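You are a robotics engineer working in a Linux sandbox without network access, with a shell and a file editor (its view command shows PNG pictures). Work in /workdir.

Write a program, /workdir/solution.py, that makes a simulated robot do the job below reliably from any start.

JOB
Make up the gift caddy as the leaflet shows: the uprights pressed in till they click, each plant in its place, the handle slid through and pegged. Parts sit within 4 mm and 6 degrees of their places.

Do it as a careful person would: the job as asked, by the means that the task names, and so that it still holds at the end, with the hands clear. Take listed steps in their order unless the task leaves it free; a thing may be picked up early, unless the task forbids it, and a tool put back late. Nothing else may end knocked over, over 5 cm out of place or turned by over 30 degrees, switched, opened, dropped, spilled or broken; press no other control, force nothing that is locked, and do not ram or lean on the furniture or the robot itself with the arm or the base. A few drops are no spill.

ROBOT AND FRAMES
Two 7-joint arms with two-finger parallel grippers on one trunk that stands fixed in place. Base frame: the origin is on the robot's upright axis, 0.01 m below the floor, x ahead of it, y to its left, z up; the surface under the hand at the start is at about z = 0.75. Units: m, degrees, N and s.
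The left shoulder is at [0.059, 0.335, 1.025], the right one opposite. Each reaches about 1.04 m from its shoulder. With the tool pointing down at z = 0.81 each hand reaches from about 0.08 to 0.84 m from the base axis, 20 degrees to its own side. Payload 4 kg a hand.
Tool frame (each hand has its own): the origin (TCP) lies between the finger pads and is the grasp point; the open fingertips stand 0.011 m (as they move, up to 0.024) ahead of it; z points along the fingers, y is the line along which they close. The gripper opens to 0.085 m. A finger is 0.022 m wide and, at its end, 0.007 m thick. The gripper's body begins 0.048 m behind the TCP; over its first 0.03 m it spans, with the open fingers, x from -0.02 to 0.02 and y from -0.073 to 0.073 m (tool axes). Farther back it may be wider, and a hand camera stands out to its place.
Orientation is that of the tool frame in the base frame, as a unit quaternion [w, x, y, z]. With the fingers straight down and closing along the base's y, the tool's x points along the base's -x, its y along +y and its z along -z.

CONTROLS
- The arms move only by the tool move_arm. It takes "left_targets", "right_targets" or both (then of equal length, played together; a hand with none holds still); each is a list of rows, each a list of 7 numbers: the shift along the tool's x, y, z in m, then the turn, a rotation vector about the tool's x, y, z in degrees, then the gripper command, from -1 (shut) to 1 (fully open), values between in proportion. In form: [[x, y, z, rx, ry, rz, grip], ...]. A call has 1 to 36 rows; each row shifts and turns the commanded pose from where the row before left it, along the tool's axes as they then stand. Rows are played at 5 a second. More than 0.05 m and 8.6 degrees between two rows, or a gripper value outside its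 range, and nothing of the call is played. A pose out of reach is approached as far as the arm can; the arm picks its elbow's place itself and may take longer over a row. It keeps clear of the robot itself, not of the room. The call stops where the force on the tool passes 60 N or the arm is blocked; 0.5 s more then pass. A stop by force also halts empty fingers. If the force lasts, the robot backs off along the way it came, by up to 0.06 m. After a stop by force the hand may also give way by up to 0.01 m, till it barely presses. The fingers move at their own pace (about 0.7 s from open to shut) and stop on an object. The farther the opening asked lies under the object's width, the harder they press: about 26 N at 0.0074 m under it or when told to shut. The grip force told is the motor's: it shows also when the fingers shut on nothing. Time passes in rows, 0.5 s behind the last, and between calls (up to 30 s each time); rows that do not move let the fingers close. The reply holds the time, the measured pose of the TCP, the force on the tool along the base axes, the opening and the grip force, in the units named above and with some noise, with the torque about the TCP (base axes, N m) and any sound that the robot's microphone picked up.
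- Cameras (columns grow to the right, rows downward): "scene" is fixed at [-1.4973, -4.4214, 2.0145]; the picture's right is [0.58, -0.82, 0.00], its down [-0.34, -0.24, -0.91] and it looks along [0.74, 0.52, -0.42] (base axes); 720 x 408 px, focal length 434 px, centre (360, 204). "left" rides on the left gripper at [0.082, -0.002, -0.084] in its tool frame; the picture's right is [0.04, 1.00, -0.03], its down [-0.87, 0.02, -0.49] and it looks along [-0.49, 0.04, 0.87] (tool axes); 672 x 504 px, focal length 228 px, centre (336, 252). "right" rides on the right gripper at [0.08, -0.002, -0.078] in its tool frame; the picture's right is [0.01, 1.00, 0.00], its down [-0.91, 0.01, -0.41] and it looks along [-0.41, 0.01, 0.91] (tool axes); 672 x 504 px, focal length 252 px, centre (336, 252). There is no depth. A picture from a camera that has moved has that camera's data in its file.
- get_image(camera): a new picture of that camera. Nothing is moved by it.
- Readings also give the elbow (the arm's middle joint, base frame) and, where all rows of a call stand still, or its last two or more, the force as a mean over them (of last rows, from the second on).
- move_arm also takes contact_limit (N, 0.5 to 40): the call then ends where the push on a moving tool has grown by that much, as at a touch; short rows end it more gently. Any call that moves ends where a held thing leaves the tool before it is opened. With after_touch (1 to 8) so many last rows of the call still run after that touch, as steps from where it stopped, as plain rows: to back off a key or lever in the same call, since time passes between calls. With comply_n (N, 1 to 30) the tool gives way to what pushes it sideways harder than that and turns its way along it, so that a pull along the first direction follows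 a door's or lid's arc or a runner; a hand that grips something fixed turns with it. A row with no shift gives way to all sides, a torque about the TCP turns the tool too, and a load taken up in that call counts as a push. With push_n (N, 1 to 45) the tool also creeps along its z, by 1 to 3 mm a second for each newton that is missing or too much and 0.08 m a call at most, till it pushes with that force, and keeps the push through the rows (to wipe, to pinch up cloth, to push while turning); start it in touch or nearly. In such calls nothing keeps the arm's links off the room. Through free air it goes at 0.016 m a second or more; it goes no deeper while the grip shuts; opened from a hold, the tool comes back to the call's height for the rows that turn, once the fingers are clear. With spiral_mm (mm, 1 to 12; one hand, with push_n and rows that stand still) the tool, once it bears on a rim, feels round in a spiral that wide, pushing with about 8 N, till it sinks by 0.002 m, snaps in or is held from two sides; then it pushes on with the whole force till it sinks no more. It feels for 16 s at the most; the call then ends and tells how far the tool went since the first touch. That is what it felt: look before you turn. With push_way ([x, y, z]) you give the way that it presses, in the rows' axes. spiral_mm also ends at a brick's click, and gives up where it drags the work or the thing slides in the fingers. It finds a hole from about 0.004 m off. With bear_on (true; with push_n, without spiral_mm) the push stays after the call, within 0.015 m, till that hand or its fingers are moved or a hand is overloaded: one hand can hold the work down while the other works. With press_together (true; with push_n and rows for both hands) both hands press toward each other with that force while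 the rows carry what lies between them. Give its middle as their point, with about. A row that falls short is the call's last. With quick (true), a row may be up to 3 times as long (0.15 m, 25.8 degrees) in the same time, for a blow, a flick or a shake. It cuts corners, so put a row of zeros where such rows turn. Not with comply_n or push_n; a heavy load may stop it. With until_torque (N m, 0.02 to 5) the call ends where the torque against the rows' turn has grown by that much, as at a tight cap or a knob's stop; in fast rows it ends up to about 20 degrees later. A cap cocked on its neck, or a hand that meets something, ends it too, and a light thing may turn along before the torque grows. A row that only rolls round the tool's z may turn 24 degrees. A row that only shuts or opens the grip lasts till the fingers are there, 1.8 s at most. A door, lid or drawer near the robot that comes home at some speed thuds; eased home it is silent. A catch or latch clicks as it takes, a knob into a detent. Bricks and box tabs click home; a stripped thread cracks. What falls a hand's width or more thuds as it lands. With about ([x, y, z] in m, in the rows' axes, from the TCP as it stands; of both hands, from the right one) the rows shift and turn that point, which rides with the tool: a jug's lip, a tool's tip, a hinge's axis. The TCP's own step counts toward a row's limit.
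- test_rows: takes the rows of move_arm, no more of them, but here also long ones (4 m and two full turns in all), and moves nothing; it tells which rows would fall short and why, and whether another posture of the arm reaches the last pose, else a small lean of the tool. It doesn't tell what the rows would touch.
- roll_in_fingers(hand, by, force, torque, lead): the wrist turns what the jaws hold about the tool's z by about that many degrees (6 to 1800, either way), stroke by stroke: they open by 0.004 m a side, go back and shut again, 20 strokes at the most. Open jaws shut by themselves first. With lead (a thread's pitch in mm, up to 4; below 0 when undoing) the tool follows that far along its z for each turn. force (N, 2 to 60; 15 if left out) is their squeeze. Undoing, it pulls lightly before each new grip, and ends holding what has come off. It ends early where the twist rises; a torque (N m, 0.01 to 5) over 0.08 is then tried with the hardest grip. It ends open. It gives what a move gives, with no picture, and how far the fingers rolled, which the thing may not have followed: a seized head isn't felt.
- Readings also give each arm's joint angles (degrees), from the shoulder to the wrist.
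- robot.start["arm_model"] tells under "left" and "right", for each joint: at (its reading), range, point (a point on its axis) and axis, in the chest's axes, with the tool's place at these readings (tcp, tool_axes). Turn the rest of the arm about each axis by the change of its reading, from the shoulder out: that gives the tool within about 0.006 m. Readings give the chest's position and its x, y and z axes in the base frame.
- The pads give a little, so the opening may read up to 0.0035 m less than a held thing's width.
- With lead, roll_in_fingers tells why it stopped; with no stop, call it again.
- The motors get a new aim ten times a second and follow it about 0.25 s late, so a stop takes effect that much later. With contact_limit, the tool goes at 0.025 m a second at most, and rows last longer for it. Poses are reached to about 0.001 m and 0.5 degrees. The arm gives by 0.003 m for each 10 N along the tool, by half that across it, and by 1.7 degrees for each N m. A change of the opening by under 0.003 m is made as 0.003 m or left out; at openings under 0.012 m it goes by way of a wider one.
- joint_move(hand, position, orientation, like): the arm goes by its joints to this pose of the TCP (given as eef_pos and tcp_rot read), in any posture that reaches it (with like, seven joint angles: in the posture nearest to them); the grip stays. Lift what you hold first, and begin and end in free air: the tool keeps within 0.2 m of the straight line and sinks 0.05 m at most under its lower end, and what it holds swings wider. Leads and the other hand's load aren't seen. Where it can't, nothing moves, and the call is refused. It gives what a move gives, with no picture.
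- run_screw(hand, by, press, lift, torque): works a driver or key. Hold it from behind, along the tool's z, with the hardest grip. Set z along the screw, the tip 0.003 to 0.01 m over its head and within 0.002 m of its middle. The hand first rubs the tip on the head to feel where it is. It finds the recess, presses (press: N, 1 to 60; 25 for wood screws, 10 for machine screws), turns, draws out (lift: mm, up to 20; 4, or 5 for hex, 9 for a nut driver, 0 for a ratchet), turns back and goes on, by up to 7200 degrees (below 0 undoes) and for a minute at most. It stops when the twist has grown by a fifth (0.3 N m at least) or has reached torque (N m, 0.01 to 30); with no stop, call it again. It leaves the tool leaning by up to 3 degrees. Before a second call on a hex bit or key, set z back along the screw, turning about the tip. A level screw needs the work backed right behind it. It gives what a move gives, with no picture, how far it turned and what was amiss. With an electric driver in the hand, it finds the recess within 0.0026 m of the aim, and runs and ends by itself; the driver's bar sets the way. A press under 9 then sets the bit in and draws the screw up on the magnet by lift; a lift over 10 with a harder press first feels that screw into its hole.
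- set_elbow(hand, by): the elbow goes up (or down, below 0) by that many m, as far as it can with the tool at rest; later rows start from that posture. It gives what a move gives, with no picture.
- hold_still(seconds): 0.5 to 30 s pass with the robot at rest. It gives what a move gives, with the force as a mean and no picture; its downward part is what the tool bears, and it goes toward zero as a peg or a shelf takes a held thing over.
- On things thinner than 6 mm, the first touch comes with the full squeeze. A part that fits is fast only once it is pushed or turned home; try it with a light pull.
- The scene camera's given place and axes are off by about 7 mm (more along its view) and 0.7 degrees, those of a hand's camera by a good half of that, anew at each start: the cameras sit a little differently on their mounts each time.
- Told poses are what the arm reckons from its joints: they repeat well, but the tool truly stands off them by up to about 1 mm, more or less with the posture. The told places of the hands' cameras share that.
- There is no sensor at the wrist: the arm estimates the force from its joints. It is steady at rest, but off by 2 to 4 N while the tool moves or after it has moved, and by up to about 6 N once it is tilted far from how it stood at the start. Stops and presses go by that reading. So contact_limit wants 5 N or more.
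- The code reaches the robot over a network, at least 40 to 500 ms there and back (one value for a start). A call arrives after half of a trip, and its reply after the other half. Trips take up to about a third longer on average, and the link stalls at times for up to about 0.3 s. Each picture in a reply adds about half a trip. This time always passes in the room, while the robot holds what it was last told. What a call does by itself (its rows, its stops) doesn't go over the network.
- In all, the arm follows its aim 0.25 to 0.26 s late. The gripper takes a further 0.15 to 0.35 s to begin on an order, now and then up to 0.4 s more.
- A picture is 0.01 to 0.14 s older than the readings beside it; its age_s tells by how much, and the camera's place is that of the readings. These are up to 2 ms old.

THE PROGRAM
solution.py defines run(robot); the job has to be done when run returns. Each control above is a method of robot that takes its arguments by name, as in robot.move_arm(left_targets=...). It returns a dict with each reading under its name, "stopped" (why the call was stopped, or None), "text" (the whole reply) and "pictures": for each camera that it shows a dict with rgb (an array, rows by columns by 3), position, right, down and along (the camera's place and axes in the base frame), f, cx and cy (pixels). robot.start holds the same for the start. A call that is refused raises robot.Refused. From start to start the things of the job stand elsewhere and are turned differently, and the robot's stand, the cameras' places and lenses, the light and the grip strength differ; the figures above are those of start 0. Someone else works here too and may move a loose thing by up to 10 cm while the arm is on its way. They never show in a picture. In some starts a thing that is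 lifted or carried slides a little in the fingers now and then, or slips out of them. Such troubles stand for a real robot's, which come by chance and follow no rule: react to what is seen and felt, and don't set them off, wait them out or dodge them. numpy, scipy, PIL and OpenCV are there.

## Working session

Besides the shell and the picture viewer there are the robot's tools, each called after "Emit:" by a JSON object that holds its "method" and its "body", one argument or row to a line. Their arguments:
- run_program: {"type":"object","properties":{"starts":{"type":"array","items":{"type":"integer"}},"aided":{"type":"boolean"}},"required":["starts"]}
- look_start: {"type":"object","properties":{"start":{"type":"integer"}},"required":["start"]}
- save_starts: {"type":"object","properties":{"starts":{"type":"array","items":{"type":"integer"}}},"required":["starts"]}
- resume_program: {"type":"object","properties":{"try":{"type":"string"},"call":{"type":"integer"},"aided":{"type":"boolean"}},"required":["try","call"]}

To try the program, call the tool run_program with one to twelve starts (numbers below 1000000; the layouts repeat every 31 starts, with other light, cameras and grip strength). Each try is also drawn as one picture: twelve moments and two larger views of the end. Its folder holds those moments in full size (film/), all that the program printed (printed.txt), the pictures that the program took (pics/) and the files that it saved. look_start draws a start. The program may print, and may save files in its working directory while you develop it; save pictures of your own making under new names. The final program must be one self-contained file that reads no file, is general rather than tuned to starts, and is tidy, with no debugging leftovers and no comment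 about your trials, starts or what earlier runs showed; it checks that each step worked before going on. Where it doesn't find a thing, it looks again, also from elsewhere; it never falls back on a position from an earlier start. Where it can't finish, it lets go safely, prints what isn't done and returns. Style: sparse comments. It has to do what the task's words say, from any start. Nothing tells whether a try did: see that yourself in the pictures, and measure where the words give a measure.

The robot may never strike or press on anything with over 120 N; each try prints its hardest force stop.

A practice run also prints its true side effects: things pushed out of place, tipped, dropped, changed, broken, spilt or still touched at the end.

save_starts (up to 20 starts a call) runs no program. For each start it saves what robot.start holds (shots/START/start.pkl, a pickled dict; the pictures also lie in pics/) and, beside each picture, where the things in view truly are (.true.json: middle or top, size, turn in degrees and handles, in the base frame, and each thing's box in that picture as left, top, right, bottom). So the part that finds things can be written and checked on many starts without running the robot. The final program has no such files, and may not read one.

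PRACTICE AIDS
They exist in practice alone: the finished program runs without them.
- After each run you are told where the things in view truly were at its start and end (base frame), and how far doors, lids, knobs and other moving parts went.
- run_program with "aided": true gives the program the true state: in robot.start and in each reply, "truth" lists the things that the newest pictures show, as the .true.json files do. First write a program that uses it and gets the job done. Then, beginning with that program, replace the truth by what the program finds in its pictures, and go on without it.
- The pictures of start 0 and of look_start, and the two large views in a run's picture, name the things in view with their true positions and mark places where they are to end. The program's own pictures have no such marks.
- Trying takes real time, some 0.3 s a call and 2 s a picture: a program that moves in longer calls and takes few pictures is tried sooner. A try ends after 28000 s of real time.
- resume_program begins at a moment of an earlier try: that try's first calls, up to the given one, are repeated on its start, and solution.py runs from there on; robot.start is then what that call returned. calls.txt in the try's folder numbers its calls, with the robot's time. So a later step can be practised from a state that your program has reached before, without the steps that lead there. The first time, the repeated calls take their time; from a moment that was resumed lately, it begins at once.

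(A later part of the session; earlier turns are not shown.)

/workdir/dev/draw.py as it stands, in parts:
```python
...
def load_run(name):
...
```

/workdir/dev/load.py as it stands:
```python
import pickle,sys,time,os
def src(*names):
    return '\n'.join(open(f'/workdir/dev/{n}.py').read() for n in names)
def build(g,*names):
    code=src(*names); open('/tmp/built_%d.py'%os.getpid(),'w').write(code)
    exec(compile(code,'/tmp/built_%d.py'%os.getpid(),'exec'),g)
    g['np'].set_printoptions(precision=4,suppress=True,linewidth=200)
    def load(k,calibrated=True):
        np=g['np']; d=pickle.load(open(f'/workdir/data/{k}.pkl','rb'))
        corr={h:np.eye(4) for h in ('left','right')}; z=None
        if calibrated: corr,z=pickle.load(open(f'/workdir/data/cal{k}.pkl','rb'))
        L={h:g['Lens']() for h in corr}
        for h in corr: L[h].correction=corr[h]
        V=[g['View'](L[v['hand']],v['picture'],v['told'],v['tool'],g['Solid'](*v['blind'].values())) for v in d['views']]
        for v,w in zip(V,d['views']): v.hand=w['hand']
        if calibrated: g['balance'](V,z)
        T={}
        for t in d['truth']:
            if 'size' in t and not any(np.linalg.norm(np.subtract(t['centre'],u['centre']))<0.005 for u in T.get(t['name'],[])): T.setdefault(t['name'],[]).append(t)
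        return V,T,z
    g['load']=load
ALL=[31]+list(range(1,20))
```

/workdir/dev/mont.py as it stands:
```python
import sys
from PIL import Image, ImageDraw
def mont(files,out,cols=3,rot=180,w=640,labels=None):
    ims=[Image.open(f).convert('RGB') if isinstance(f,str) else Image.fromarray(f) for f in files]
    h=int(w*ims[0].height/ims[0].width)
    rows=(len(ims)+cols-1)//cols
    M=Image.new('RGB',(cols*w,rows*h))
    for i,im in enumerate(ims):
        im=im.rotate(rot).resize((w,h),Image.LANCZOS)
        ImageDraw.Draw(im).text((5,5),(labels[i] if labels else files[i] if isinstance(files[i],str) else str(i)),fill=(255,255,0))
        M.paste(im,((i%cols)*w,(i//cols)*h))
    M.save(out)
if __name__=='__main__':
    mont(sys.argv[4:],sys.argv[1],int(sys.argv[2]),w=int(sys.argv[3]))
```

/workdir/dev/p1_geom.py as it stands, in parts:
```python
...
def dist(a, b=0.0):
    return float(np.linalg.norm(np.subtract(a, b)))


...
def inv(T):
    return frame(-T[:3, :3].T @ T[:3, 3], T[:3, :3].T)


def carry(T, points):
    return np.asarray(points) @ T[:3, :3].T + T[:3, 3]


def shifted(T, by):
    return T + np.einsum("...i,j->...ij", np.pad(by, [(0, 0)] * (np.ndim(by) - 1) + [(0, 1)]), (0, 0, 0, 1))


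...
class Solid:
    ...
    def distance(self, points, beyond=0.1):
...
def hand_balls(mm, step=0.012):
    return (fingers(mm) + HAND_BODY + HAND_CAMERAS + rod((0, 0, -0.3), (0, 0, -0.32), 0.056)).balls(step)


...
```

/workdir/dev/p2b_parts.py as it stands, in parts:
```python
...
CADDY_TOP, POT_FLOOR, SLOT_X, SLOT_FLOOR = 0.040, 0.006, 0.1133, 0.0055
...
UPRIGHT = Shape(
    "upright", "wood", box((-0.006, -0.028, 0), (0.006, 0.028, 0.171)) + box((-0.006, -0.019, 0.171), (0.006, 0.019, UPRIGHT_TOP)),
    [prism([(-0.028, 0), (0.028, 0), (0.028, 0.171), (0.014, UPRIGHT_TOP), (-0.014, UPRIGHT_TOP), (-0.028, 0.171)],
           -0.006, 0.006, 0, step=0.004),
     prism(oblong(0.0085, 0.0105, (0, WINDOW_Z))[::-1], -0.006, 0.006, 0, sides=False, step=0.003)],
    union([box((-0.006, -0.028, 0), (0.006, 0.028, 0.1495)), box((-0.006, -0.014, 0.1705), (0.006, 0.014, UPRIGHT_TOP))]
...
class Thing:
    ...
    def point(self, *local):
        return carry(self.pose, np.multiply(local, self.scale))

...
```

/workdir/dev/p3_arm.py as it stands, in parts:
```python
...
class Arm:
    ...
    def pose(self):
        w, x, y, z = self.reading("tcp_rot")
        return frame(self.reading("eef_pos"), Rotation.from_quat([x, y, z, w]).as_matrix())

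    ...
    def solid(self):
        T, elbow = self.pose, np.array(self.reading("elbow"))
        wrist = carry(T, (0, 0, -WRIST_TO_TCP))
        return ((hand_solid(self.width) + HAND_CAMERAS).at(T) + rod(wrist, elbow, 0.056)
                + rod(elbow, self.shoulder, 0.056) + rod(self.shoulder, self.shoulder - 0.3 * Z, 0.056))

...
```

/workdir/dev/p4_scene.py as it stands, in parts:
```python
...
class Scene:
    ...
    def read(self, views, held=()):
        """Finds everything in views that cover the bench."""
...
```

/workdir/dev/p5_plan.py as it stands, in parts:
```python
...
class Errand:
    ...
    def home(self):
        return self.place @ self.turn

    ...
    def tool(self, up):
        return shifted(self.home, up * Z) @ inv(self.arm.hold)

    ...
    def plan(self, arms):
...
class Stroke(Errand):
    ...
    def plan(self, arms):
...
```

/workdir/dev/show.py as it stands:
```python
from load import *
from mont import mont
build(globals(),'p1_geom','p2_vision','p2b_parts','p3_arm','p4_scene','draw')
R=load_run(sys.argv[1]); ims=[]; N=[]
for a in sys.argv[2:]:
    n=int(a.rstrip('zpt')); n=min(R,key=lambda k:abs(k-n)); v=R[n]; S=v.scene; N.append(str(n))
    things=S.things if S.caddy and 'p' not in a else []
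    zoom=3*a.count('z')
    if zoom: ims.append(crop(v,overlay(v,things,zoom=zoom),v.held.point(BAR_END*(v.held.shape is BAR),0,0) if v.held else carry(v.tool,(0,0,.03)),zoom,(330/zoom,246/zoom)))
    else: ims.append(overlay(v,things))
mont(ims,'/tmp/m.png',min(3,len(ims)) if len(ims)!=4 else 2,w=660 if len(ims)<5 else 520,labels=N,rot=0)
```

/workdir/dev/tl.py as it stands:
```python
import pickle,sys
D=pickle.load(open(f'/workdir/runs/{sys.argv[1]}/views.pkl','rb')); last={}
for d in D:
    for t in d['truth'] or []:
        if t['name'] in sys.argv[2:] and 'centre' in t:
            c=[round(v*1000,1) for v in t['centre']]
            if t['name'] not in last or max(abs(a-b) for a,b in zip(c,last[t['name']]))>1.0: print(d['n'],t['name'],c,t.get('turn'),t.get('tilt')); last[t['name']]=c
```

```bash
cd /workdir/dev; sed -n 158,184p p1_geom.py; cat > t_a.py <<'E'
from load import *
build(globals(),'p1_geom','p2_vision','p2b_parts','p3_arm','p4_scene','p5_plan','draw')
R=load_run(sys.argv[1]); n=min(R,key=lambda k:abs(k-int(sys.argv[2]))); v=R[n]; S=v.scene; print(n,v.d['hand'],v.d['width'])
T=v.d['pose']; th=v.held; home=S.caddy.pose[2,3]+POT_FLOOR*S.scale
print('tool in caddy',(inv(S.caddy.pose)@T).round(3))
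for h in (20,12,5,0):
    P=shifted(T,(home+h/1000-th.pose[2,3])*Z); b=hand_balls(round(v.d['width']*1000),0.003)
    for t in S.fitted:
        d=t.solid.distance(carry(P,b[0]))-b[1]
        if d.min()<0.015: print(h,t.shape.name,round(d.min()*1000,1),(b[0][d.argmin()]*1000).round())
E
python t_a.py 028_start11 224; grep -E "PLAN|TROUBLE|down" ../runs/028_start31/log.txt | cut -c1-110 | head -30; python show.py 028_start11 224 225
```

```text
def fingertip(width):
    return float(np.interp(width, [0, 0.03, 0.05, 0.064, 0.075, 0.085], [0.024, 0.0235, 0.021, 0.018, 0.015, 0.011]))


@lru_cache(None)
def fingers(mm):
    w, tip = mm / 2000, fingertip(mm / 1000)
    joint = np.array([np.interp(mm, [0, 30, 64, 85], v) for v in
                      ([0.054, 0.058, 0.062, 0.064], [-0.062, -0.070, -0.082, -0.090])])
    parts = [box((-0.02, -0.031, -0.095), (0.02, 0.031, -0.048))]
    for s in (1, -1):
        def link(a, b, half_x, half_y):
            a, b = np.array([0, s * a[0], a[1]]), np.array([0, s * b[0], b[1]])
            z = unit(b - a)
            return Solid((a + b) / 2, np.c_[X, np.cross(z, X), z], (half_x, half_y, dist(a, b) / 2 + 0.006), 0.0)
        parts += [box((-0.011, s * w, tip - 0.006), (0.011, s * (w + 0.0075), tip)),
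                  box((-0.011, s * w, tip - 0.04), (0.011, s * (w + 0.012), tip - 0.006)),
                  link((w + 0.024, tip - 0.049), joint, 0.0135, 0.007),
                  link((w + 0.009, tip - 0.044), (0.0127, -0.083), 0.0195, 0.006)]
    return union(parts)


HAND_BODY = rod((0, 0, -0.122), (0, 0, -0.27), 0.039)
HAND_CAMERAS = (box((0.07, -0.014, -0.11), (0.092, 0.014, -0.086), 0.01) + rod((0.04, 0, -0.12), (0.07, 0, -0.11), 0.01)
                + box((0.04, -0.036, -0.158), (0.068, 0.036, -0.138), 0.011))

224 right 0.0496
tool in caddy [[ 0.866  0.5    0.007 -0.072]
 [ 0.5   -0.866  0.016  0.044]
 [ 0.014 -0.01  -1.     0.151]
 [ 0.     0.     0.     1.   ]]
5 upright 10.8 [  -0.   -0. -122.]
0 upright 8.2 [  -0.   -0. -122.]
44 81 PLAN right upright [620.5 -216.9] w12 lean 12 short 0 worth 6.4 seat [113.3 0.0 5.5]
64 138 down 2.082
80 157 PLAN right upright [634.5 -283.2] w12 lean 24 short 0 worth 6.0 seat [-113.3 0.0 5.5]
100 186 down 1.75
116 206 PLAN left white heather [669.6 462.8] w53 lean 12 short 16 worth 3.8 seat [-68.0 44.0 6.0]
145 254 down 26.68
160 277 down 27.95
171 289 down 28.36
182 299 down 28.25
186 301 TROUBLE the white heather doesn't go in
187 304 PLAN left white heather [710.0 44.0] w53 lean 12 short 0 worth 6.1 None
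204 351 down 0.6118
250 436 PLAN right white heather [500.8 -59.3] w53 lean 36 short 0 worth 5.8 seat [-68.0 44.0 6.0]
281 515 down -0.2575
286 521 PLAN right red cyclamen [530.7 60.6] w53 lean 24 short 0 worth 6.2 seat [0.0 44.0 6.0]
313 564 down -0.5945
318 570 PLAN left purple heather [742.8 312.3] w53 lean 36 short 0 worth 5.7 seat [68.0 44.0 6.0]
351 631 down 1.342
356 637 PLAN left white heather [660.2 146.3] w53 lean -36 short 0 worth 5.8 seat [68.0 -44.0 6.0]
384 690 down 0.09439
389 696 PLAN left purple heather [500.0 130.2] w53 lean 0 short 0 worth 6.5 seat [-68.0 -44.0 6.0]
417 745 down 9.246
431 768 down 10.99
442 780 down 10.03
453 793 down 9.723
457 796 TROUBLE the purple heather doesn't go in
458 799 PLAN left purple heather [616.6 34.4] w53 lean 0 short 0 worth 5.4 seat [-68.0 -44.0 6.0]
472 828 down 0.9644
477 833 PLAN right red cyclamen [423.0 185.3] w53 lean 0 short 0 worth 6.4 seat [0.0 -44.0 6.0]
505 876 down 0.4254
```

View /tmp/m.png

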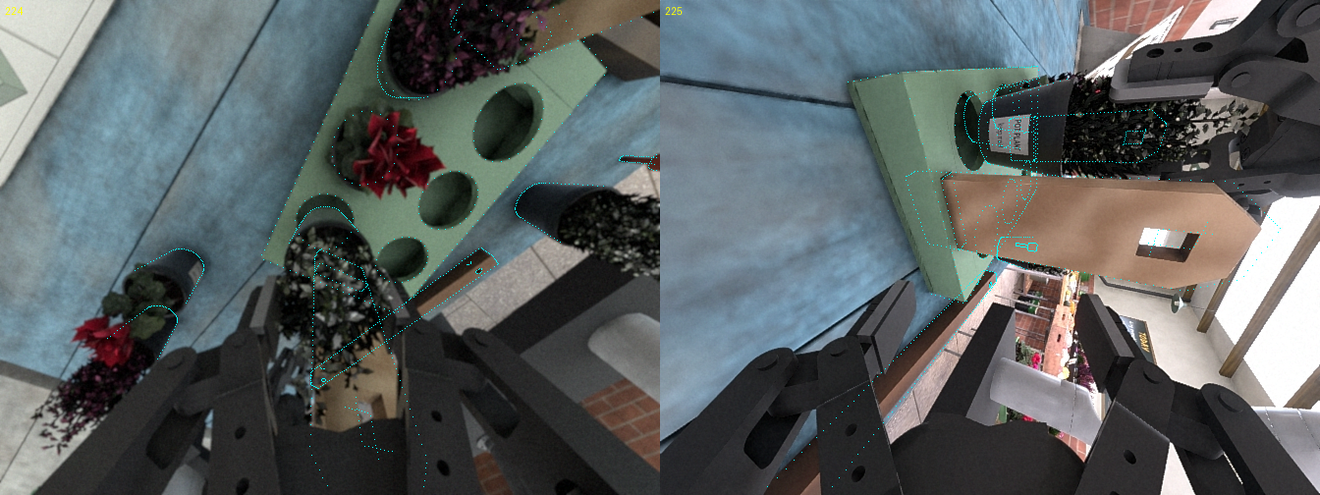

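```bash
cd /workdir/dev; cat > t_a.py <<'E'
from load import *
build(globals(),'p1_geom','p2_vision','p2b_parts','p3_arm','p4_scene','p5_plan','draw')
for run,n,h,seat in (('028_start11',224,11.5,(-68,44)),('028_start31',163,28,(-68,44)),('028_start31',434,10,(-68,-44))):
    R=load_run(run); n=min(R,key=lambda k:abs(k-n)); v=R[n]; S=v.scene; print(n,v.d['hand'],v.d['width'],S.scale)
    T=v.d['pose']; th=v.held; home=S.caddy.point(seat[0]/1000,seat[1]/1000,POT_FLOOR)
    P=shifted(T,home+h/1000*Z-th.pose[:3,3])
    t=min((t for t in S.fitted if t.shape is UPRIGHT),key=lambda t:dist(t.middle,home)); t.pose[2,3]=S.caddy.pose[2,3]+SLOT_FLOOR*S.scale
    pts=[(x,y*s,z) for x in (-.006,.006) for s in (1,-1) for y,z in ((.014,.188),(.028,.171),(.028,.188))]
    for p in sorted(pts,key=lambda p:dist(t.point(*p)[:2],home[:2]))[:5]: print('  ',p,(carry(inv(P),t.point(*p))*1000).round())
E
python t_a.py
```

```text
224 right 0.0496 1.0141604216011997
   (0.006, 0.028, 0.188) [-38.  -6. -84.]
   (0.006, 0.028, 0.171) [-38.  -6. -66.]
   (0.006, 0.014, 0.188) [-45.   6. -84.]
   (-0.006, 0.028, 0.188) [-49. -12. -84.]
   (-0.006, 0.028, 0.171) [-49. -12. -66.]
163 left 0.0536 1.0347213362765697
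   (0.006, 0.028, 0.188) [-25. -13. -76.]
   (0.006, 0.028, 0.171) [-28. -14. -59.]
   (0.006, 0.014, 0.188) [-35.  -3. -78.]
   (-0.006, 0.028, 0.188) [-33. -22. -78.]
   (-0.006, 0.028, 0.171) [-37. -22. -61.]
434 left 0.0483 1.0347213362765697
   (0.006, -0.028, 0.188) [-33.  15. -84.]
   (0.006, -0.028, 0.171) [-34.  15. -66.]
   (0.006, -0.014, 0.188) [-44.   4. -84.]
   (-0.006, -0.028, 0.188) [-42.  23. -84.]
   (-0.006, -0.028, 0.171) [-43.  24. -67.]
```

```bash
cd /workdir/dev; cat > t_a.py <<'E'
from load import *
import glob
build(globals(),'p1_geom','p2_vision','p2b_parts','p3_arm','p4_scene','p5_plan','draw')
out=[]
for f in sorted(glob.glob('/workdir/runs/02[378]_start*/views.pkl')):
    D=pickle.load(open(f,'rb')); prev=None
    for d in D:
        if not d.get('seats'): continue
        k=[p is not None for p,_ in d['seats'][2:8]]
        if prev is not None and sum(k)>sum(prev) and abs(d['pose'][2,1])<0.2:
            P=shifted(d['pose'],-0.15*Z); C=d['things'][0][1]; s=d['scale']
            for full in (0,1):
                pts=np.array([(sx*SLOT_X+x,y,SLOT_FLOOR+(.188 if full else min(.188,.171+(0.028-abs(y))*17/14))) for sx in (1,-1) for x in (-.006,.006) for y in np.linspace(-.028,.028,17)])*s
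                q=carry(inv(P)@C,pts)*1000; out+= [(full,*p) for p in q if p[2]<-76 and np.hypot(*p[:2])<75]
        prev=k
out=np.array(out)
for full in (0,1):
  for zlo,zhi in ((-86,-80),(-100,-86),(-200,-100)):
    o=out[(out[:,0]==full)&(out[:,3]>zlo)&(out[:,3]<=zhi)]; az=np.abs(np.degrees(np.arctan2(o[:,2],o[:,1]))); r=np.hypot(o[:,1],o[:,2])
    print(full,zlo,zhi,[int(r[(az>=a)&(az<a+20)].min(initial=99)) for a in range(0,180,20)])
E
python t_a.py
```

```text
Traceback (most recent call last):
  File "/workdir/dev/t_a.py", line 6, in <module>
    D=pickle.load(open(f,'rb')); prev=None
EOFError: Ran out of input
```

```bash
cd /workdir/dev; sed -i "s/    D=pickle.load(open(f,'rb')); prev=None/    try: D=pickle.load(open(f,'rb')); prev=None\n    except Exception: continue/" t_a.py; python t_a.py
```

```text
0 -86 -80 [99, 46, 49, 99, 99, 99, 45, 44, 46]
0 -100 -86 [99, 64, 68, 99, 99, 73, 48, 47, 58]
0 -200 -100 [99, 99, 99, 68, 66, 52, 49, 52, 54]
1 -86 -80 [50, 40, 49, 74, 99, 99, 65, 41, 39]
1 -100 -86 [99, 62, 68, 99, 99, 73, 42, 42, 41]
1 -200 -100 [99, 99, 99, 70, 65, 48, 48, 48, 54]
```

```bash
cd /workdir/runs; for k in 14 16 4; do echo == $k; grep -E "PLAN|TROUBLE| \* |grip|stray|END" 028_start$k/log.txt | grep -v "snap" | cut -c1-165 | head -48; done
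```

```text
== 14
43 98 PLAN right upright [623.2 -577.0] w12 lean 12 short 0 worth 6.3 seat [113.3 0.0 5.5]
53 145 grip 11.7 11.42 26.7
81 189 PLAN right upright [621.7 -514.9] w12 lean 0 short 0 worth 6.8 seat [-113.3 0.0 5.5]
90 205 grip 11.7 11.42 26.8
117 246 PLAN right red cyclamen [545.6 50.4] w53 lean 12 short 0 worth 6.6 seat [0.0 44.0 6.0]
131 272 grip 51.2 50.45 14.7
133 276  * move_arm stopped in row 5 (right hand): the held thing left the tool; the commanded pose is now the thud [(43.9, 0.1)]
134 278 TROUBLE the red cyclamen slipped out of the fingers
178 370 stray red cyclamen q1.00 d [0.0 0.0 0.0] [0.0 0.0 0.0] err [-188.7 337.6 -4.9] tilt 0
178 370 PLAN right red cyclamen [706.5 156.0] w53 lean 36 short 0 worth 5.7 seat [0.0 44.0 6.0]
195 432 grip 44.7 50.45 14.8
211 458 PLAN right purple heather [782.3 -53.1] w53 lean 24 short 0 worth 6.0 seat [68.0 44.0 6.0]
226 484 grip 46.3 50.45 25.6
241 510 PLAN right white heather [560.7 -71.1] w53 lean 12 short 0 worth 5.9 seat [-68.0 44.0 6.0]
256 542 grip 48.4 50.45 21.3
259 548  * joint_move stopped (right hand): the held thing left the tool; the commanded pose is now the measured thud [(42.4, 0.1)]
260 549 TROUBLE the white heather slipped out of the fingers
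303 644 stray white heather q1.00 d [0.0 0.0 0.0] [0.0 0.0 0.0] err [-2.3 -0.5 1.2] tilt 83
303 644 stray red cyclamen q1.00 d [0.0 0.0 0.0] [0.0 0.0 0.0] err [-43.5 -27.0 53.8] tilt 0
303 644 PLAN left red cyclamen [724.3 -327.5] w53 lean -12 short 0 worth 4.0 None
321 706 grip 23.1 50.45 0
321 706 TROUBLE the fingers didn't close on the red cyclamen
367 813 stray white heather q1.00 d [0.0 0.0 0.0] [0.0 0.0 0.0] err [-2.4 -0.6 1.4] tilt 83
367 813 stray red cyclamen q1.00 d [0.0 0.0 0.0] [0.0 0.0 0.0] err [-35.5 -17.0 50.4] tilt 0
367 813 PLAN right red cyclamen [730.7 -322.9] w53 lean -24 short 0 worth 3.5 None
389 885 grip 23.9 50.45 2.9
389 885 TROUBLE the fingers didn't close on the red cyclamen
434 984 stray red cyclamen q1.00 d [0.0 0.0 0.0] [0.0 0.0 0.0] err [-174.7 309.0 -34.0] tilt 0
434 984 PLAN right white heather [300.2 -37.4] w53 lean -12 short 0 worth 5.6 seat [-68.0 44.0 6.0]
439 1027 TROUBLE the white heather is gone from its place
441 1033 END cpu 222 11011000000
== 16
44 84 PLAN right upright [590.7 -323.5] w12 lean 12 short 0 worth 6.2 seat [-113.3 0.0 5.5]
54 126 grip 12.3 12.56 25
80 164 PLAN right upright [564.3 -386.3] w12 lean 0 short 0 worth 6.8 seat [113.3 0.0 5.5]
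89 177 grip 12.3 12.56 24.4
115 210 PLAN right white heather [488.1 -4.1] w53 lean -12 short 0 worth 6.4 seat [-68.0 44.0 6.0]
131 235 grip 46.7 55.47 18.9
147 259 PLAN right red cyclamen [563.0 268.7] w53 lean 36 short 0 worth 5.6 seat [0.0 44.0 6.0]
162 287 grip 54.3 55.47 18.9
178 312 PLAN right purple heather [619.7 92.0] w53 lean 12 short 0 worth 6.2 seat [68.0 44.0 6.0]
193 336 grip 54.3 55.47 18.6
196 341  * joint_move stopped (right hand): the held thing left the tool; the commanded pose is now the measured thud [(50.0, 0.0)]
197 343 TROUBLE the purple heather slipped out of the fingers
240 423 stray purple heather q1.00 d [0.0 0.0 0.0] [0.0 0.0 0.0] err [0.0 0.7 -0.3] tilt 83
240 423 PLAN left purple heather [721.5 254.0] w53 lean 50 short 16 worth 4.6 seat [68.0 44.0 6.0]
255 475 grip 48.5 55.47 18.2
276 510 PLAN left purple heather [594.8 115.5] w53 lean -12 short 0 worth 6.0 seat [-68.0 -44.0 6.0]
294 542 grip 50.7 55.47 17.8
315 576 PLAN right white heather [465.5 288.6] w53 lean -24 short 0 worth 6.1 seat [68.0 -44.0 6.0]
334 608 grip 49.2 55.47 18.4
336 611  * move_arm stopped in row 4 (right hand): the held thing left the tool; the commanded pose is now the None [(43.5, 0.1)]
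337 612 TROUBLE the white heather slipped out of the fingers
380 697 PLAN right white heather [482.4 287.6] w53 lean 36 short 0 worth 5.9 seat [68.0 -44.0 6.0]
398 742 grip 45.2 55.47 18.4
418 777 PLAN left red cyclamen [823.6 110.3] w53 lean 24 short 16 worth 4.1 seat [0.0 -44.0 6.0]
434 804 grip 56.8 55.47 16.7
436 807  * move_arm stopped in row 4 (left hand): the held thing left the tool; the commanded pose is now the  None [(50.3, 0.1)]
437 808 TROUBLE the red cyclamen slipped out of the fingers
480 894 stray red cyclamen q1.00 d [0.0 0.0 0.0] [0.0 0.0 0.0] err [-49.5 28.8 57.9] tilt 0
480 894 TROUBLE no red cyclamen within reach
524 1017 stray red cyclamen q1.00 d [0.0 0.0 0.0] [0.0 0.0 0.0] err [0.6 1.0 -0.7] tilt 83
524 1017 PLAN left red cyclamen [812.6 166.6] w53 lean -12 short 16 worth 3.9 seat [0.0 -44.0 6.0]
539 1070 grip 52.1 55.47 17.4
562 1118 PLAN right handle [462.9 -218.0] w16 lean -12 short 0 worth 5.0 seat [0.0 0.0 165.5]
574 1142 grip 16.7 16.74 25.1
614 1221 PLAN right handle [634.9 -136.7] w16 lean 0 short 0 worth 8.4 seat [0.0 0.0 165.5]
625 1247 grip 16.7 16.74 25.2
631 1253 TROUBLE the handle isn't in its seat
671 1330 PLAN right peg [748.5 -285.5] w16 lean 24 short 18 worth 5.0 seat [-133.0 0.0 148.8]
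681 1379 grip 16.3 16.74 24.6
718 1434 PLAN right peg [404.8 -434.7] w16 lean 0 short 3 worth 5.7 seat [133.0 0.0 148.8]
727 1449 grip 16.3 16.74 24.4
804 1594 END cpu 268 11111111111
== 4
44 81 PLAN right upright [539.6 -392.9] w56 lean -24 short 0 worth 5.3 seat [-113.3 0.0 5.5]
54 126 grip 55.3 55.22 31.9
80 162 PLAN right upright [508.7 -336.5] w12 lean 0 short 0 worth 6.4 seat [113.3 0.0 5.5]
89 180 grip 12 11.83 32.1
115 213 PLAN right white heather [571.1 119.4] w53 lean 24 short 0 worth 6.2 seat [-68.0 44.0 6.0]
129 236 grip 52.8 52.26 18.4
131 239  * move_arm stopped in row 4 (right hand): the held thing left the tool; the commanded pose is now the None [(45.6, 0.2)]
132 240 TROUBLE the white heather slipped out of the fingers
173 316 stray white heather q1.00 d [0.0 0.0 0.0] [0.0 0.0 0.0] err [-0.5 0.1 1.0] tilt 83
173 316 PLAN right white heather [466.3 333.8] w53 lean 36 short 0 worth 6.1 seat [-68.0 44.0 6.0]
190 376 grip 48.8 52.26 25.3
211 412 PLAN right red cyclamen [497.6 221.1] w53 lean 12 short 0 worth 6.5 seat [0.0 44.0 6.0]
228 442 grip 46.7 52.26 17.9
244 463 PLAN left purple heather [598.7 228.4] w53 lean 50 short 16 worth 2.2 seat [68.0 44.0 6.0]
260 490 grip 46.4 52.26 18.3
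281 524 PLAN left purple heather [685.1 237.4] w53 lean -24 short 0 worth 6.3 seat [-68.0 -44.0 6.0]
299 558 grip 46.7 52.26 16.4
315 579 PLAN left red cyclamen [617.7 374.4] w53 lean -36 short 0 worth 5.6 seat [0.0 -44.0 6.0]
329 598 grip 53.6 52.26 30.5
345 621 PLAN left white heather [616.5 114.1] w53 lean 80 short 0 worth 4.2 None
360 644 grip 54.7 52.26 25
395 705 TROUBLE no way for the right hand
420 759 PLAN right white heather [560.3 10.3] w53 lean -12 short 0 worth 6.3 seat [68.0 -44.0 6.0]
438 807 grip 43.1 52.26 30.7
453 826 PLAN right handle [511.3 -81.8] w16 lean -12 short 0 worth 5.3 seat [0.0 0.0 165.5]
463 845 grip 15.6 15.78 31.4
465 848  * move_arm stopped in row 4 (right hand): the held thing left the tool; the commanded pose is now the None [(0.0, 25.7)]
466 849 TROUBLE the handle slipped out of the fingers
509 936 PLAN right handle [512.0 -82.4] w16 lean 12 short 0 worth 5.3 seat [0.0 0.0 165.5]
519 978 grip 15.6 15.78 31.6
558 1065 PLAN right peg [750.1 -393.6] w16 lean -35 short 17 worth 4.8 seat [-133.0 0.0 148.8]
570 1097 grip 15.6 15.78 32.1
607 1152 PLAN right peg [473.2 -178.5] w16 lean 0 short 3 worth 6.2 seat [133.0 0.0 148.8]
616 1173 grip 15.6 15.78 31.8
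627 1194 TROUBLE the handle: it has slid along
627 1194 PLAN right peg [627.0 -215.0] w16 lean 0 short 0 worth 6.2 None
692 1320 PLAN right handle [682.8 -103.8] w16 lean 0 short 0 worth 8.1 seat [0.0 0.0 165.5]
702 1357 grip 15.6 15.78 31.6
708 1363 PLAN right peg [560.1 52.4] w16 lean 0 short 3 worth 5.6 seat [133.0 0.0 148.8]
718 1378 grip 15.6 15.78 31.7
801 1544 END cpu 210.1 11111111111
```

```bash
cd /workdir/dev; cat > t_a.py <<'E'
import pickle,sys,glob,re,numpy as np
for f in sorted(glob.glob('/workdir/runs/02[3-9]_start*/views.pkl')):
    try: D=pickle.load(open(f,'rb'))
    except Exception: continue
    L=open(f.replace('views.pkl','log.txt')).read().split('\n'); plan=None
    for i,l in enumerate(L):
        if 'PLAN' in l: plan=l
        if 'slipped out' in l and plan:
            n=int(l.split()[0]); seen={}
            for d in D:
                if n<d['n']<n+48:
                    for t in d['truth'] or []:
                        if 'centre' in t and (t.get('tilt') or 0)>20 and t['name']!='leaflet': seen.setdefault(t['name'],[]).append(tuple(int(v*1000) for v in t['centre']))
            star=[x for x in L[max(0,i-3):i] if ' * ' in x]
            print(f.split('/')[3],' '.join(plan.split()[3:11])[:52],'|',re.sub(r'\(.*tool.*?(thud|None)',r'\1',star[0][star[0].index('*')+2:])[:40] if star else '',{k:(v[0],v[-1]) for k,v in seen.items()})
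E
python t_a.py; grep -n "^BENCH\|^WIDE\|^WALL" p*.py
```

```text
023_start4 left red cyclamen [617.9 374.6] w53 lean 24 | joint_move stopped thud [(41.6, 0.0)] {'mini cyclamen': ((833, -15, 792), (833, -15, 792))}
027_start1 right white heather [698.6 143.5] w53 lean 36 | move_arm stopped in row 4 None [(41.6, 0 {}
027_start9 left handle [490.3 -133.1] w16 lean -12 short | move_arm stopped in row 4 None [(0.0, 21 {}
028_start14 right red cyclamen [545.6 50.4] w53 lean 12 | move_arm stopped in row 5 thud [(43.9, 0 {'mini cyclamen': ((272, 62, 40), (272, 62, 40))}
028_start14 right white heather [560.7 -71.1] w53 lean 12 | joint_move stopped thud [(42.4, 0.1)] {'mini heather': ((558, 46, 771), (558, 46, 771)), 'mini cyclamen': ((272, 61, 40), (272, 60, 40))}
028_start16 right purple heather [619.7 92.0] w53 lean 12 | joint_move stopped thud [(50.0, 0.0)] {'mini heather': ((595, 187, 766), (595, 187, 766))}
028_start16 right white heather [465.5 288.6] w53 lean -24 | move_arm stopped in row 4 None [(43.5, 0 {}
028_start16 left red cyclamen [823.6 110.3] w53 lean 24 | move_arm stopped in row 4 None [(50.3, 0 {'mini cyclamen': ((794, 224, 765), (794, 224, 765))}
028_start4 right white heather [571.1 119.4] w53 lean 24 | move_arm stopped in row 4 None [(45.6, 0 {'mini heather': ((682, 117, 771), (682, 117, 771))}
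028_start4 right handle [511.3 -81.8] w16 lean -12 short | move_arm stopped in row 4 None [(0.0, 25 {}
p2_vision.py:100:BENCH, WIDE, WALL = ((0.28, -0.85), (0.96, 0.58)), ((0.24, -0.95), (1.04, 0.75)), 1.04
p2b_parts.py:89:WALLS = dict(ends=(False, False), step=0.0018)
```

```bash
cd /workdir/runs; for k in 14 16 4 11; do echo == $k; grep -B1 -E "stray" 028_start$k/log.txt | grep -v "^--" | sed 's/q1.00 d \[0.0 0.0 0.0\] \[0.0 0.0 0.0\]//; s/q1.00 d \[[-0. ]*\] \[[-0. ]*\]//' | cut -c1-100 | head -24; done; cd ../dev; cat p2_vision.py
```

```text
== 14
178 370 found plant [5.5 4.8 4.6 4.3 4.2 4.1 3.7 3.7]
178 370 stray red cyclamen  err [-188.7 337.6 -4.9] tilt 0
303 644 found plant [8.6 8.5 8.2 5.6 5.4 5.3 5.0 4.2]
303 644 stray white heather  err [-2.3 -0.5 1.2] tilt 83
303 644 found plant [3.0 2.9 2.8 2.8 2.8 2.7 2.3 2.1]
303 644 stray red cyclamen  err [-43.5 -27.0 53.8] tilt 0
367 813 found plant [8.8 8.7 8.7 8.6 5.5 5.1 5.0 5.0]
367 813 stray white heather  err [-2.4 -0.6 1.4] tilt 83
367 813 found plant [3.3 2.9 2.8 2.7 2.7 2.7 2.4 2.3]
367 813 stray red cyclamen  err [-35.5 -17.0 50.4] tilt 0
434 984 found plant [8.9 8.9 8.8 8.8 5.9 5.9 5.6 4.9]
434 984 stray red cyclamen  err [-174.7 309.0 -34.0] tilt 0
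== 16
240 423 found plant [9.4 9.4 9.3 9.3 5.5 5.4 5.3 5.2]
240 423 stray purple heather  err [0.0 0.7 -0.3] tilt 83
480 894 found plant [4.4 4.3 4.1 4.0 3.9 3.8 3.7 3.4]
480 894 stray red cyclamen  err [-49.5 28.8 57.9] tilt 0
524 1017 found plant [9.1 9.0 9.0 8.8 4.4 4.4 4.3 4.2]
524 1017 stray red cyclamen  err [0.6 1.0 -0.7] tilt 83
== 4
173 316 found plant [8.2 8.1 7.8 7.8 6.9 6.6 6.1 5.8]
173 316 stray white heather  err [-0.5 0.1 1.0] tilt 83
== 11
742 1377 found red [5.3 4.5 4.3 4.3 4.3 4.2 4.1 3.6]
742 1377 stray peg  err [-7.1 993.1 -163.1] tilt 0
742 1377 found red [4.6 4.3 4.2 4.1 4.0 4.0 3.8 3.4]
742 1377 stray peg  err [22.3 981.5 -156.6] tilt 0
794 1512 found red [5.4 5.4 4.6 4.4 4.4 4.2 4.0 4.0]
794 1512 stray peg  err [-1.5 -0.8 27.5] tilt 0
794 1512 found red [4.6 4.4 4.4 4.3 4.2 4.1 3.9 3.8]
794 1512 stray peg  err [10.9 994.4 -161.9] tilt 0
909 1755 found wood [8.0 8.0 7.1 6.5 6.2 6.1 6.1 5.5]
909 1755 stray handle  err [-300.7 976.3 -83.4] tilt 7
909 1755 found red [5.3 5.1 4.8 4.7 4.6 4.5 4.4 4.4]
909 1755 stray peg  err [19.9 972.0 1.6] tilt 180
963 1898 found wood [6.2 6.2 6.1 6.0 5.9 5.7 5.6 5.6]
963 1898 stray handle  err [-5.0 47.2 -5.0] tilt 7
963 1898 found red [4.9 4.8 4.8 4.3 4.3 4.1 3.9 3.8]
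963 1898 stray peg  err [34.3 964.2 -5.5] tilt 180
1025 2068 found red [5.2 4.9 4.8 4.3 4.2 4.0]
1025 2068 stray peg  err [23.7 970.6 -8.3] tilt 180
1092 2238 found red [4.8 4.6 4.4 4.4 4.3 4.1 3.8 3.5]
1092 2238 stray peg  err [41.5 947.1 -8.1] tilt 180
1092 2238 found red [4.8 4.6 4.5 4.2 4.1 3.9 3.9 3.4]
1092 2238 stray peg  err [19.0 966.9 -10.1] tilt 180


# ---------------------------------------------------------------- pictures

class Lens:
    """What is learnt about a hand camera: the error of its mount, its colour cast and the bench's brightness."""

    def __init__(self):
        self.correction, self.cast = np.eye(4), np.zeros(3, np.float32)


def ramp(x, low, high):
    return np.clip((x - low) / (high - low), 0, 1).astype(np.float32)


def tones(rgb):
    """Redness and blueness against green, and brightness, all as logarithms."""
    c = np.log(rgb.astype(np.float32) + 4)
    return np.stack([c[..., 0] - c[..., 1], c[..., 2] - c[..., 1], c.mean(-1)], -1)


class View:
    """A picture with its camera. `blind` is what of the robot may stand in its way."""

    def __init__(self, lens, picture, told, tool, blind):
        self.lens, self.told, self.tool, self.blind = lens, told, tool, blind
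        self.rgb = np.asarray(picture["rgb"], np.uint8)
        self.f, self.centre = float(picture["f"]), np.array([picture["cx"], picture["cy"]]) - 0.5
        self.size = np.array(self.rgb.shape[1::-1])

    @property
    def camera(self):
        return self.told @ self.lens.correction

    @property
    def eye(self):
        return self.camera[:3, 3]

    def project(self, points):
        q = carry(inv(self.camera), points)
        return np.where(q[..., 2:] > 0.02, q[..., :2] / np.maximum(q[..., 2:], 0.02) * self.f + self.centre, -999.0)

    def rays(self, pixels):
        flat = (pixels - self.centre) / self.f
        return unit(np.concatenate([flat, np.ones_like(flat[..., :1])], -1)) @ self.camera[:3, :3].T

    def on_level(self, pixels, z):
        rays = self.rays(pixels)
        return self.eye + rays * (z - self.eye[2]) / np.minimum(rays[..., 2:], -1e-3)

    def framed(self, pixels, margin=3):
        return ((pixels > margin) & (pixels < self.size - 1 - margin)).all(-1)

    @cached_property
    def clear(self):
        """1 where the robot is not in the picture."""
        u, v = np.meshgrid(*(np.arange(1.5, n, 4) for n in self.size))
        free = ~self.blind.hides(self.eye, self.on_level(np.stack([u, v], -1), 0.7), 0.002)
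        return cv2.erode(cv2.resize(free.astype(np.float32), tuple(self.size)), np.ones((3, 3)))

    @cached_property
    def smooth(self):
        return cv2.GaussianBlur(self.rgb.astype(np.float32), (0, 0), 0.7)

    @cached_property
    def masks(self):
        """How much each pixel looks like each kind of stuff, from 0 to 1."""
        a, b, light = np.moveaxis(tones(self.smooth) - self.lens.cast, -1, 0)
        gloom = cv2.morphologyEx(light, cv2.MORPH_OPEN, np.ones((7, 7)))
        lit = ramp(light, -1.2, -0.9)
        red = ramp(a, 0.38, 0.55) * ramp(a - b, 0.25, 0.4) * lit
        wood = ramp(a - b, 0.1, 0.2) * ramp(a, -0.05, 0.03) * lit * (1 - red)
        green = ramp(-a, 0.06, 0.13) * ramp(-b, -0.03, 0.03) * ramp(gloom, -1.1, -0.8)
        bench = ramp(b - a, 0.08, 0.16) * ramp(b, -0.03, 0.03) * ramp(gloom, -0.65, -0.4)
        pale = ramp(np.hypot(a, b), 0.13, 0.08) * ramp(gloom, -0.4, -0.2)
        bloom = ramp(a, 0.15, 0.3) * ramp(b, -0.02, 0.1)
        plant = np.maximum(ramp(gloom, -0.45, -0.7) * (1 - wood) * (1 - green), np.maximum(red, bloom))
        return dict(red=red, wood=wood, green=green, bench=bench, pale=pale, plant=plant, paper=pale * ramp(light, 0.15, 0.35))


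def sample(image, pixels):
    flat = np.reshape(pixels, (-1, 2)).astype(np.float32)
    maps = np.pad(flat, ((0, 1024 - len(flat) % 1024), (0, 0))).reshape(-1, 1024, 2)
    values = cv2.remap(image, maps, None, cv2.INTER_LINEAR).reshape((-1,) + image.shape[2:])
    return values[:len(flat)].reshape(np.shape(pixels)[:-1] + image.shape[2:])


def ground(low, high, step, z):
    """A grid of points on a level; x runs down its rows."""
    x, y = np.meshgrid(np.arange(low[0], high[0], step), np.arange(low[1], high[1], step), indexing="ij")
    return np.stack([x, y, np.full_like(x, z)], -1)


def crossing(eyes, rays):
    """The points nearest to bundles of rays (axis -2 runs over a bundle)."""
    across = np.eye(3) - rays[..., :, None] * rays[..., None, :]
    return np.linalg.solve(across.sum(-3) + 1e-9 * np.eye(3), (across @ eyes[..., None]).sum(-3))[..., 0]


BENCH, WIDE, WALL = ((0.28, -0.85), (0.96, 0.58)), ((0.24, -0.95), (1.04, 0.75)), 1.04


def balance(views, table):
    """Finds each camera's cast from the palest things, and its brightness from the bench."""
    for lens in dict.fromkeys(v.lens for v in views):
        own = [v for v in views if v.lens is lens]
        pixels = np.concatenate([cv2.blur(v.rgb, (3, 3))[::4, ::4].reshape(-1, 3) for v in own])
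        pale = tones(pixels[pixels.max(1) < 250])
        pale = pale[pale[:, 2] > np.percentile(pale[:, 2], 93)]
        grid = ground((0.42, -0.65), (0.8, 0.4), 0.01, table)
        bench = np.concatenate([sample(v.rgb, v.project(grid))[sample(v.clear, v.project(grid)) > 0.9] for v in own])
        bench = tones(bench) - np.median(pale, 0) * (1, 1, 0)
        blue = bench[:, 1] - bench[:, 0] >= np.percentile(bench[:, 1] - bench[:, 0], 55)
        lens.cast = np.r_[np.median(pale, 0)[:2], np.median(bench[blue, 2])].astype(np.float32)
```

```bash
cd /workdir/dev; for k in 4 16 3 10 18 19 31 13 15; do echo == $k $(grep -E "PLAN.* peg" ../runs/028_start$k/log.txt | awk '{print $1,"lean",$10,"short",$12}'); python tl.py 028_start$k "handle bar" | tail -3 | awk '{printf "%s %s %s %s; ",$1,$4,$5,$6}'; echo; done; awk '$1>=590 && $1<=631' ../runs/028_start16/log.txt | grep -v "refit caddy" | cut -c1-130
```

```text
== 4 558 lean -35 short 17 607 lean 0 short 3 627 lean 0 short 0 708 lean 0 short 3
558 [686.0, -99.0, 906.0]; 595 [684.0, -104.0, 906.0]; 708 [685.0, -99.0, 906.0]; 
== 16 671 lean 24 short 18 718 lean 0 short 3
614 [634.0, -137.0, 908.0]; 631 [634.0, -139.0, 908.0]; 706 [634.0, -137.0, 908.0]; 
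== 3 391 lean -45 short 18 440 lean 24 short 18
360 [734.0, -226.0, 917.0]; 367 [734.0, -204.0, 919.0]; 391 [735.0, -163.0, 918.0]; 
== 10 392 lean -35 short 18 440 lean 24 short 18
379 [681.0, -61.0, 922.0]; 386 [684.0, -82.0, 922.0]; 392 [687.0, -123.0, 922.0]; 
== 18 372 lean 0 short 3 418 lean 0 short 3
349 [605.0, -137.0, 890.0]; 355 [614.0, -174.0, 890.0]; 372 [612.0, -172.0, 890.0]; 
== 19 375 lean -45 short 16 438 lean -45 short 16
362 [698.0, -77.0, 892.0]; 369 [708.0, -97.0, 892.0]; 375 [724.0, -132.0, 892.0]; 
== 31 560 lean 12 short 3 606 lean 45 short 18
547 [667.0, 31.0, 920.0]; 554 [669.0, 10.0, 921.0]; 560 [673.0, -31.0, 920.0]; 
== 13 384 lean 0 short 3 432 lean 0 short 3
372 [516.0, -286.0, 916.0]; 378 [525.0, -265.0, 916.0]; 384 [540.0, -229.0, 915.0]; 
== 15 381 lean 35 short 16 428 lean 12 short 3
368 [650.0, -140.0, 902.0]; 375 [655.0, -119.0, 901.0]; 381 [662.0, -84.0, 901.0]; 
592 1179 poise [0.1 -0.3 -0.4]
593 1180 feel False -0.2459 [-0.1 -0.5 0.5]
594 1180 post upright q1.00 d [0.4 0.1 -0.4] [0.0 -0.0 0.0] err [-0.3 -0.1 1.3] tilt 0
594 1180 in hand handle q0.96 d [0.9 0.1 0.9] [-1.3 0.2 -0.2] err [1.6 -0.3 -0.7] tilt 1
594 1180 in -2.738
601 1201 watch left [-129.5 19.1 50.2]
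605 1210 watch left [-49.6 10.8 130.0]
605 1210 post upright q1.00 d [-1.1 -0.8 0.7] [-0.1 0.0 0.2] err [-1.0 -0.3 0.9] tilt 0
605 1210 in hand handle q0.90 d [-1.2 0.2 0.8] [0.0 0.1 0.3] err [0.6 -0.2 0.1] tilt 1
605 1210 tip [-0.8 0.2 6.5] [1.7 -0.3 0.2]
607 1213 feel False -0.001257 [-1.2 -1.7 1.3]
608 1213 post upright q1.00 d [0.6 0.2 -0.8] [-0.0 0.0 -0.0] err [-0.4 0.1 0.2] tilt 0
608 1213 in hand handle q1.00 d [-0.2 0.1 -1.3] [-0.3 0.0 0.0] err [0.7 0.5 -0.5] tilt 0
608 1213 in -1.448
614 1221 check handle q0.87 d [1.4 1.9 -0.5] [0.1 -0.1 -0.1] err [0.9 0.3 -0.4] tilt 0
614 1221 off [-1.7 0.4 -0.9]
614 1221 PLAN right handle [634.9 -136.7] w16 lean 0 short 0 worth 8.4 seat [0.0 0.0 165.5]
624 1246 feel False -0.7675 [-1.2 0.2 1.6]
625 1247 grip 16.7 16.74 25.2
631 1253 check handle q0.15 d [0.0 -0.0 0.2] [0.2 -0.0 -0.0] err [0.6 1.4 -0.3] tilt 0
631 1253 TROUBLE the handle isn't in its seat
```

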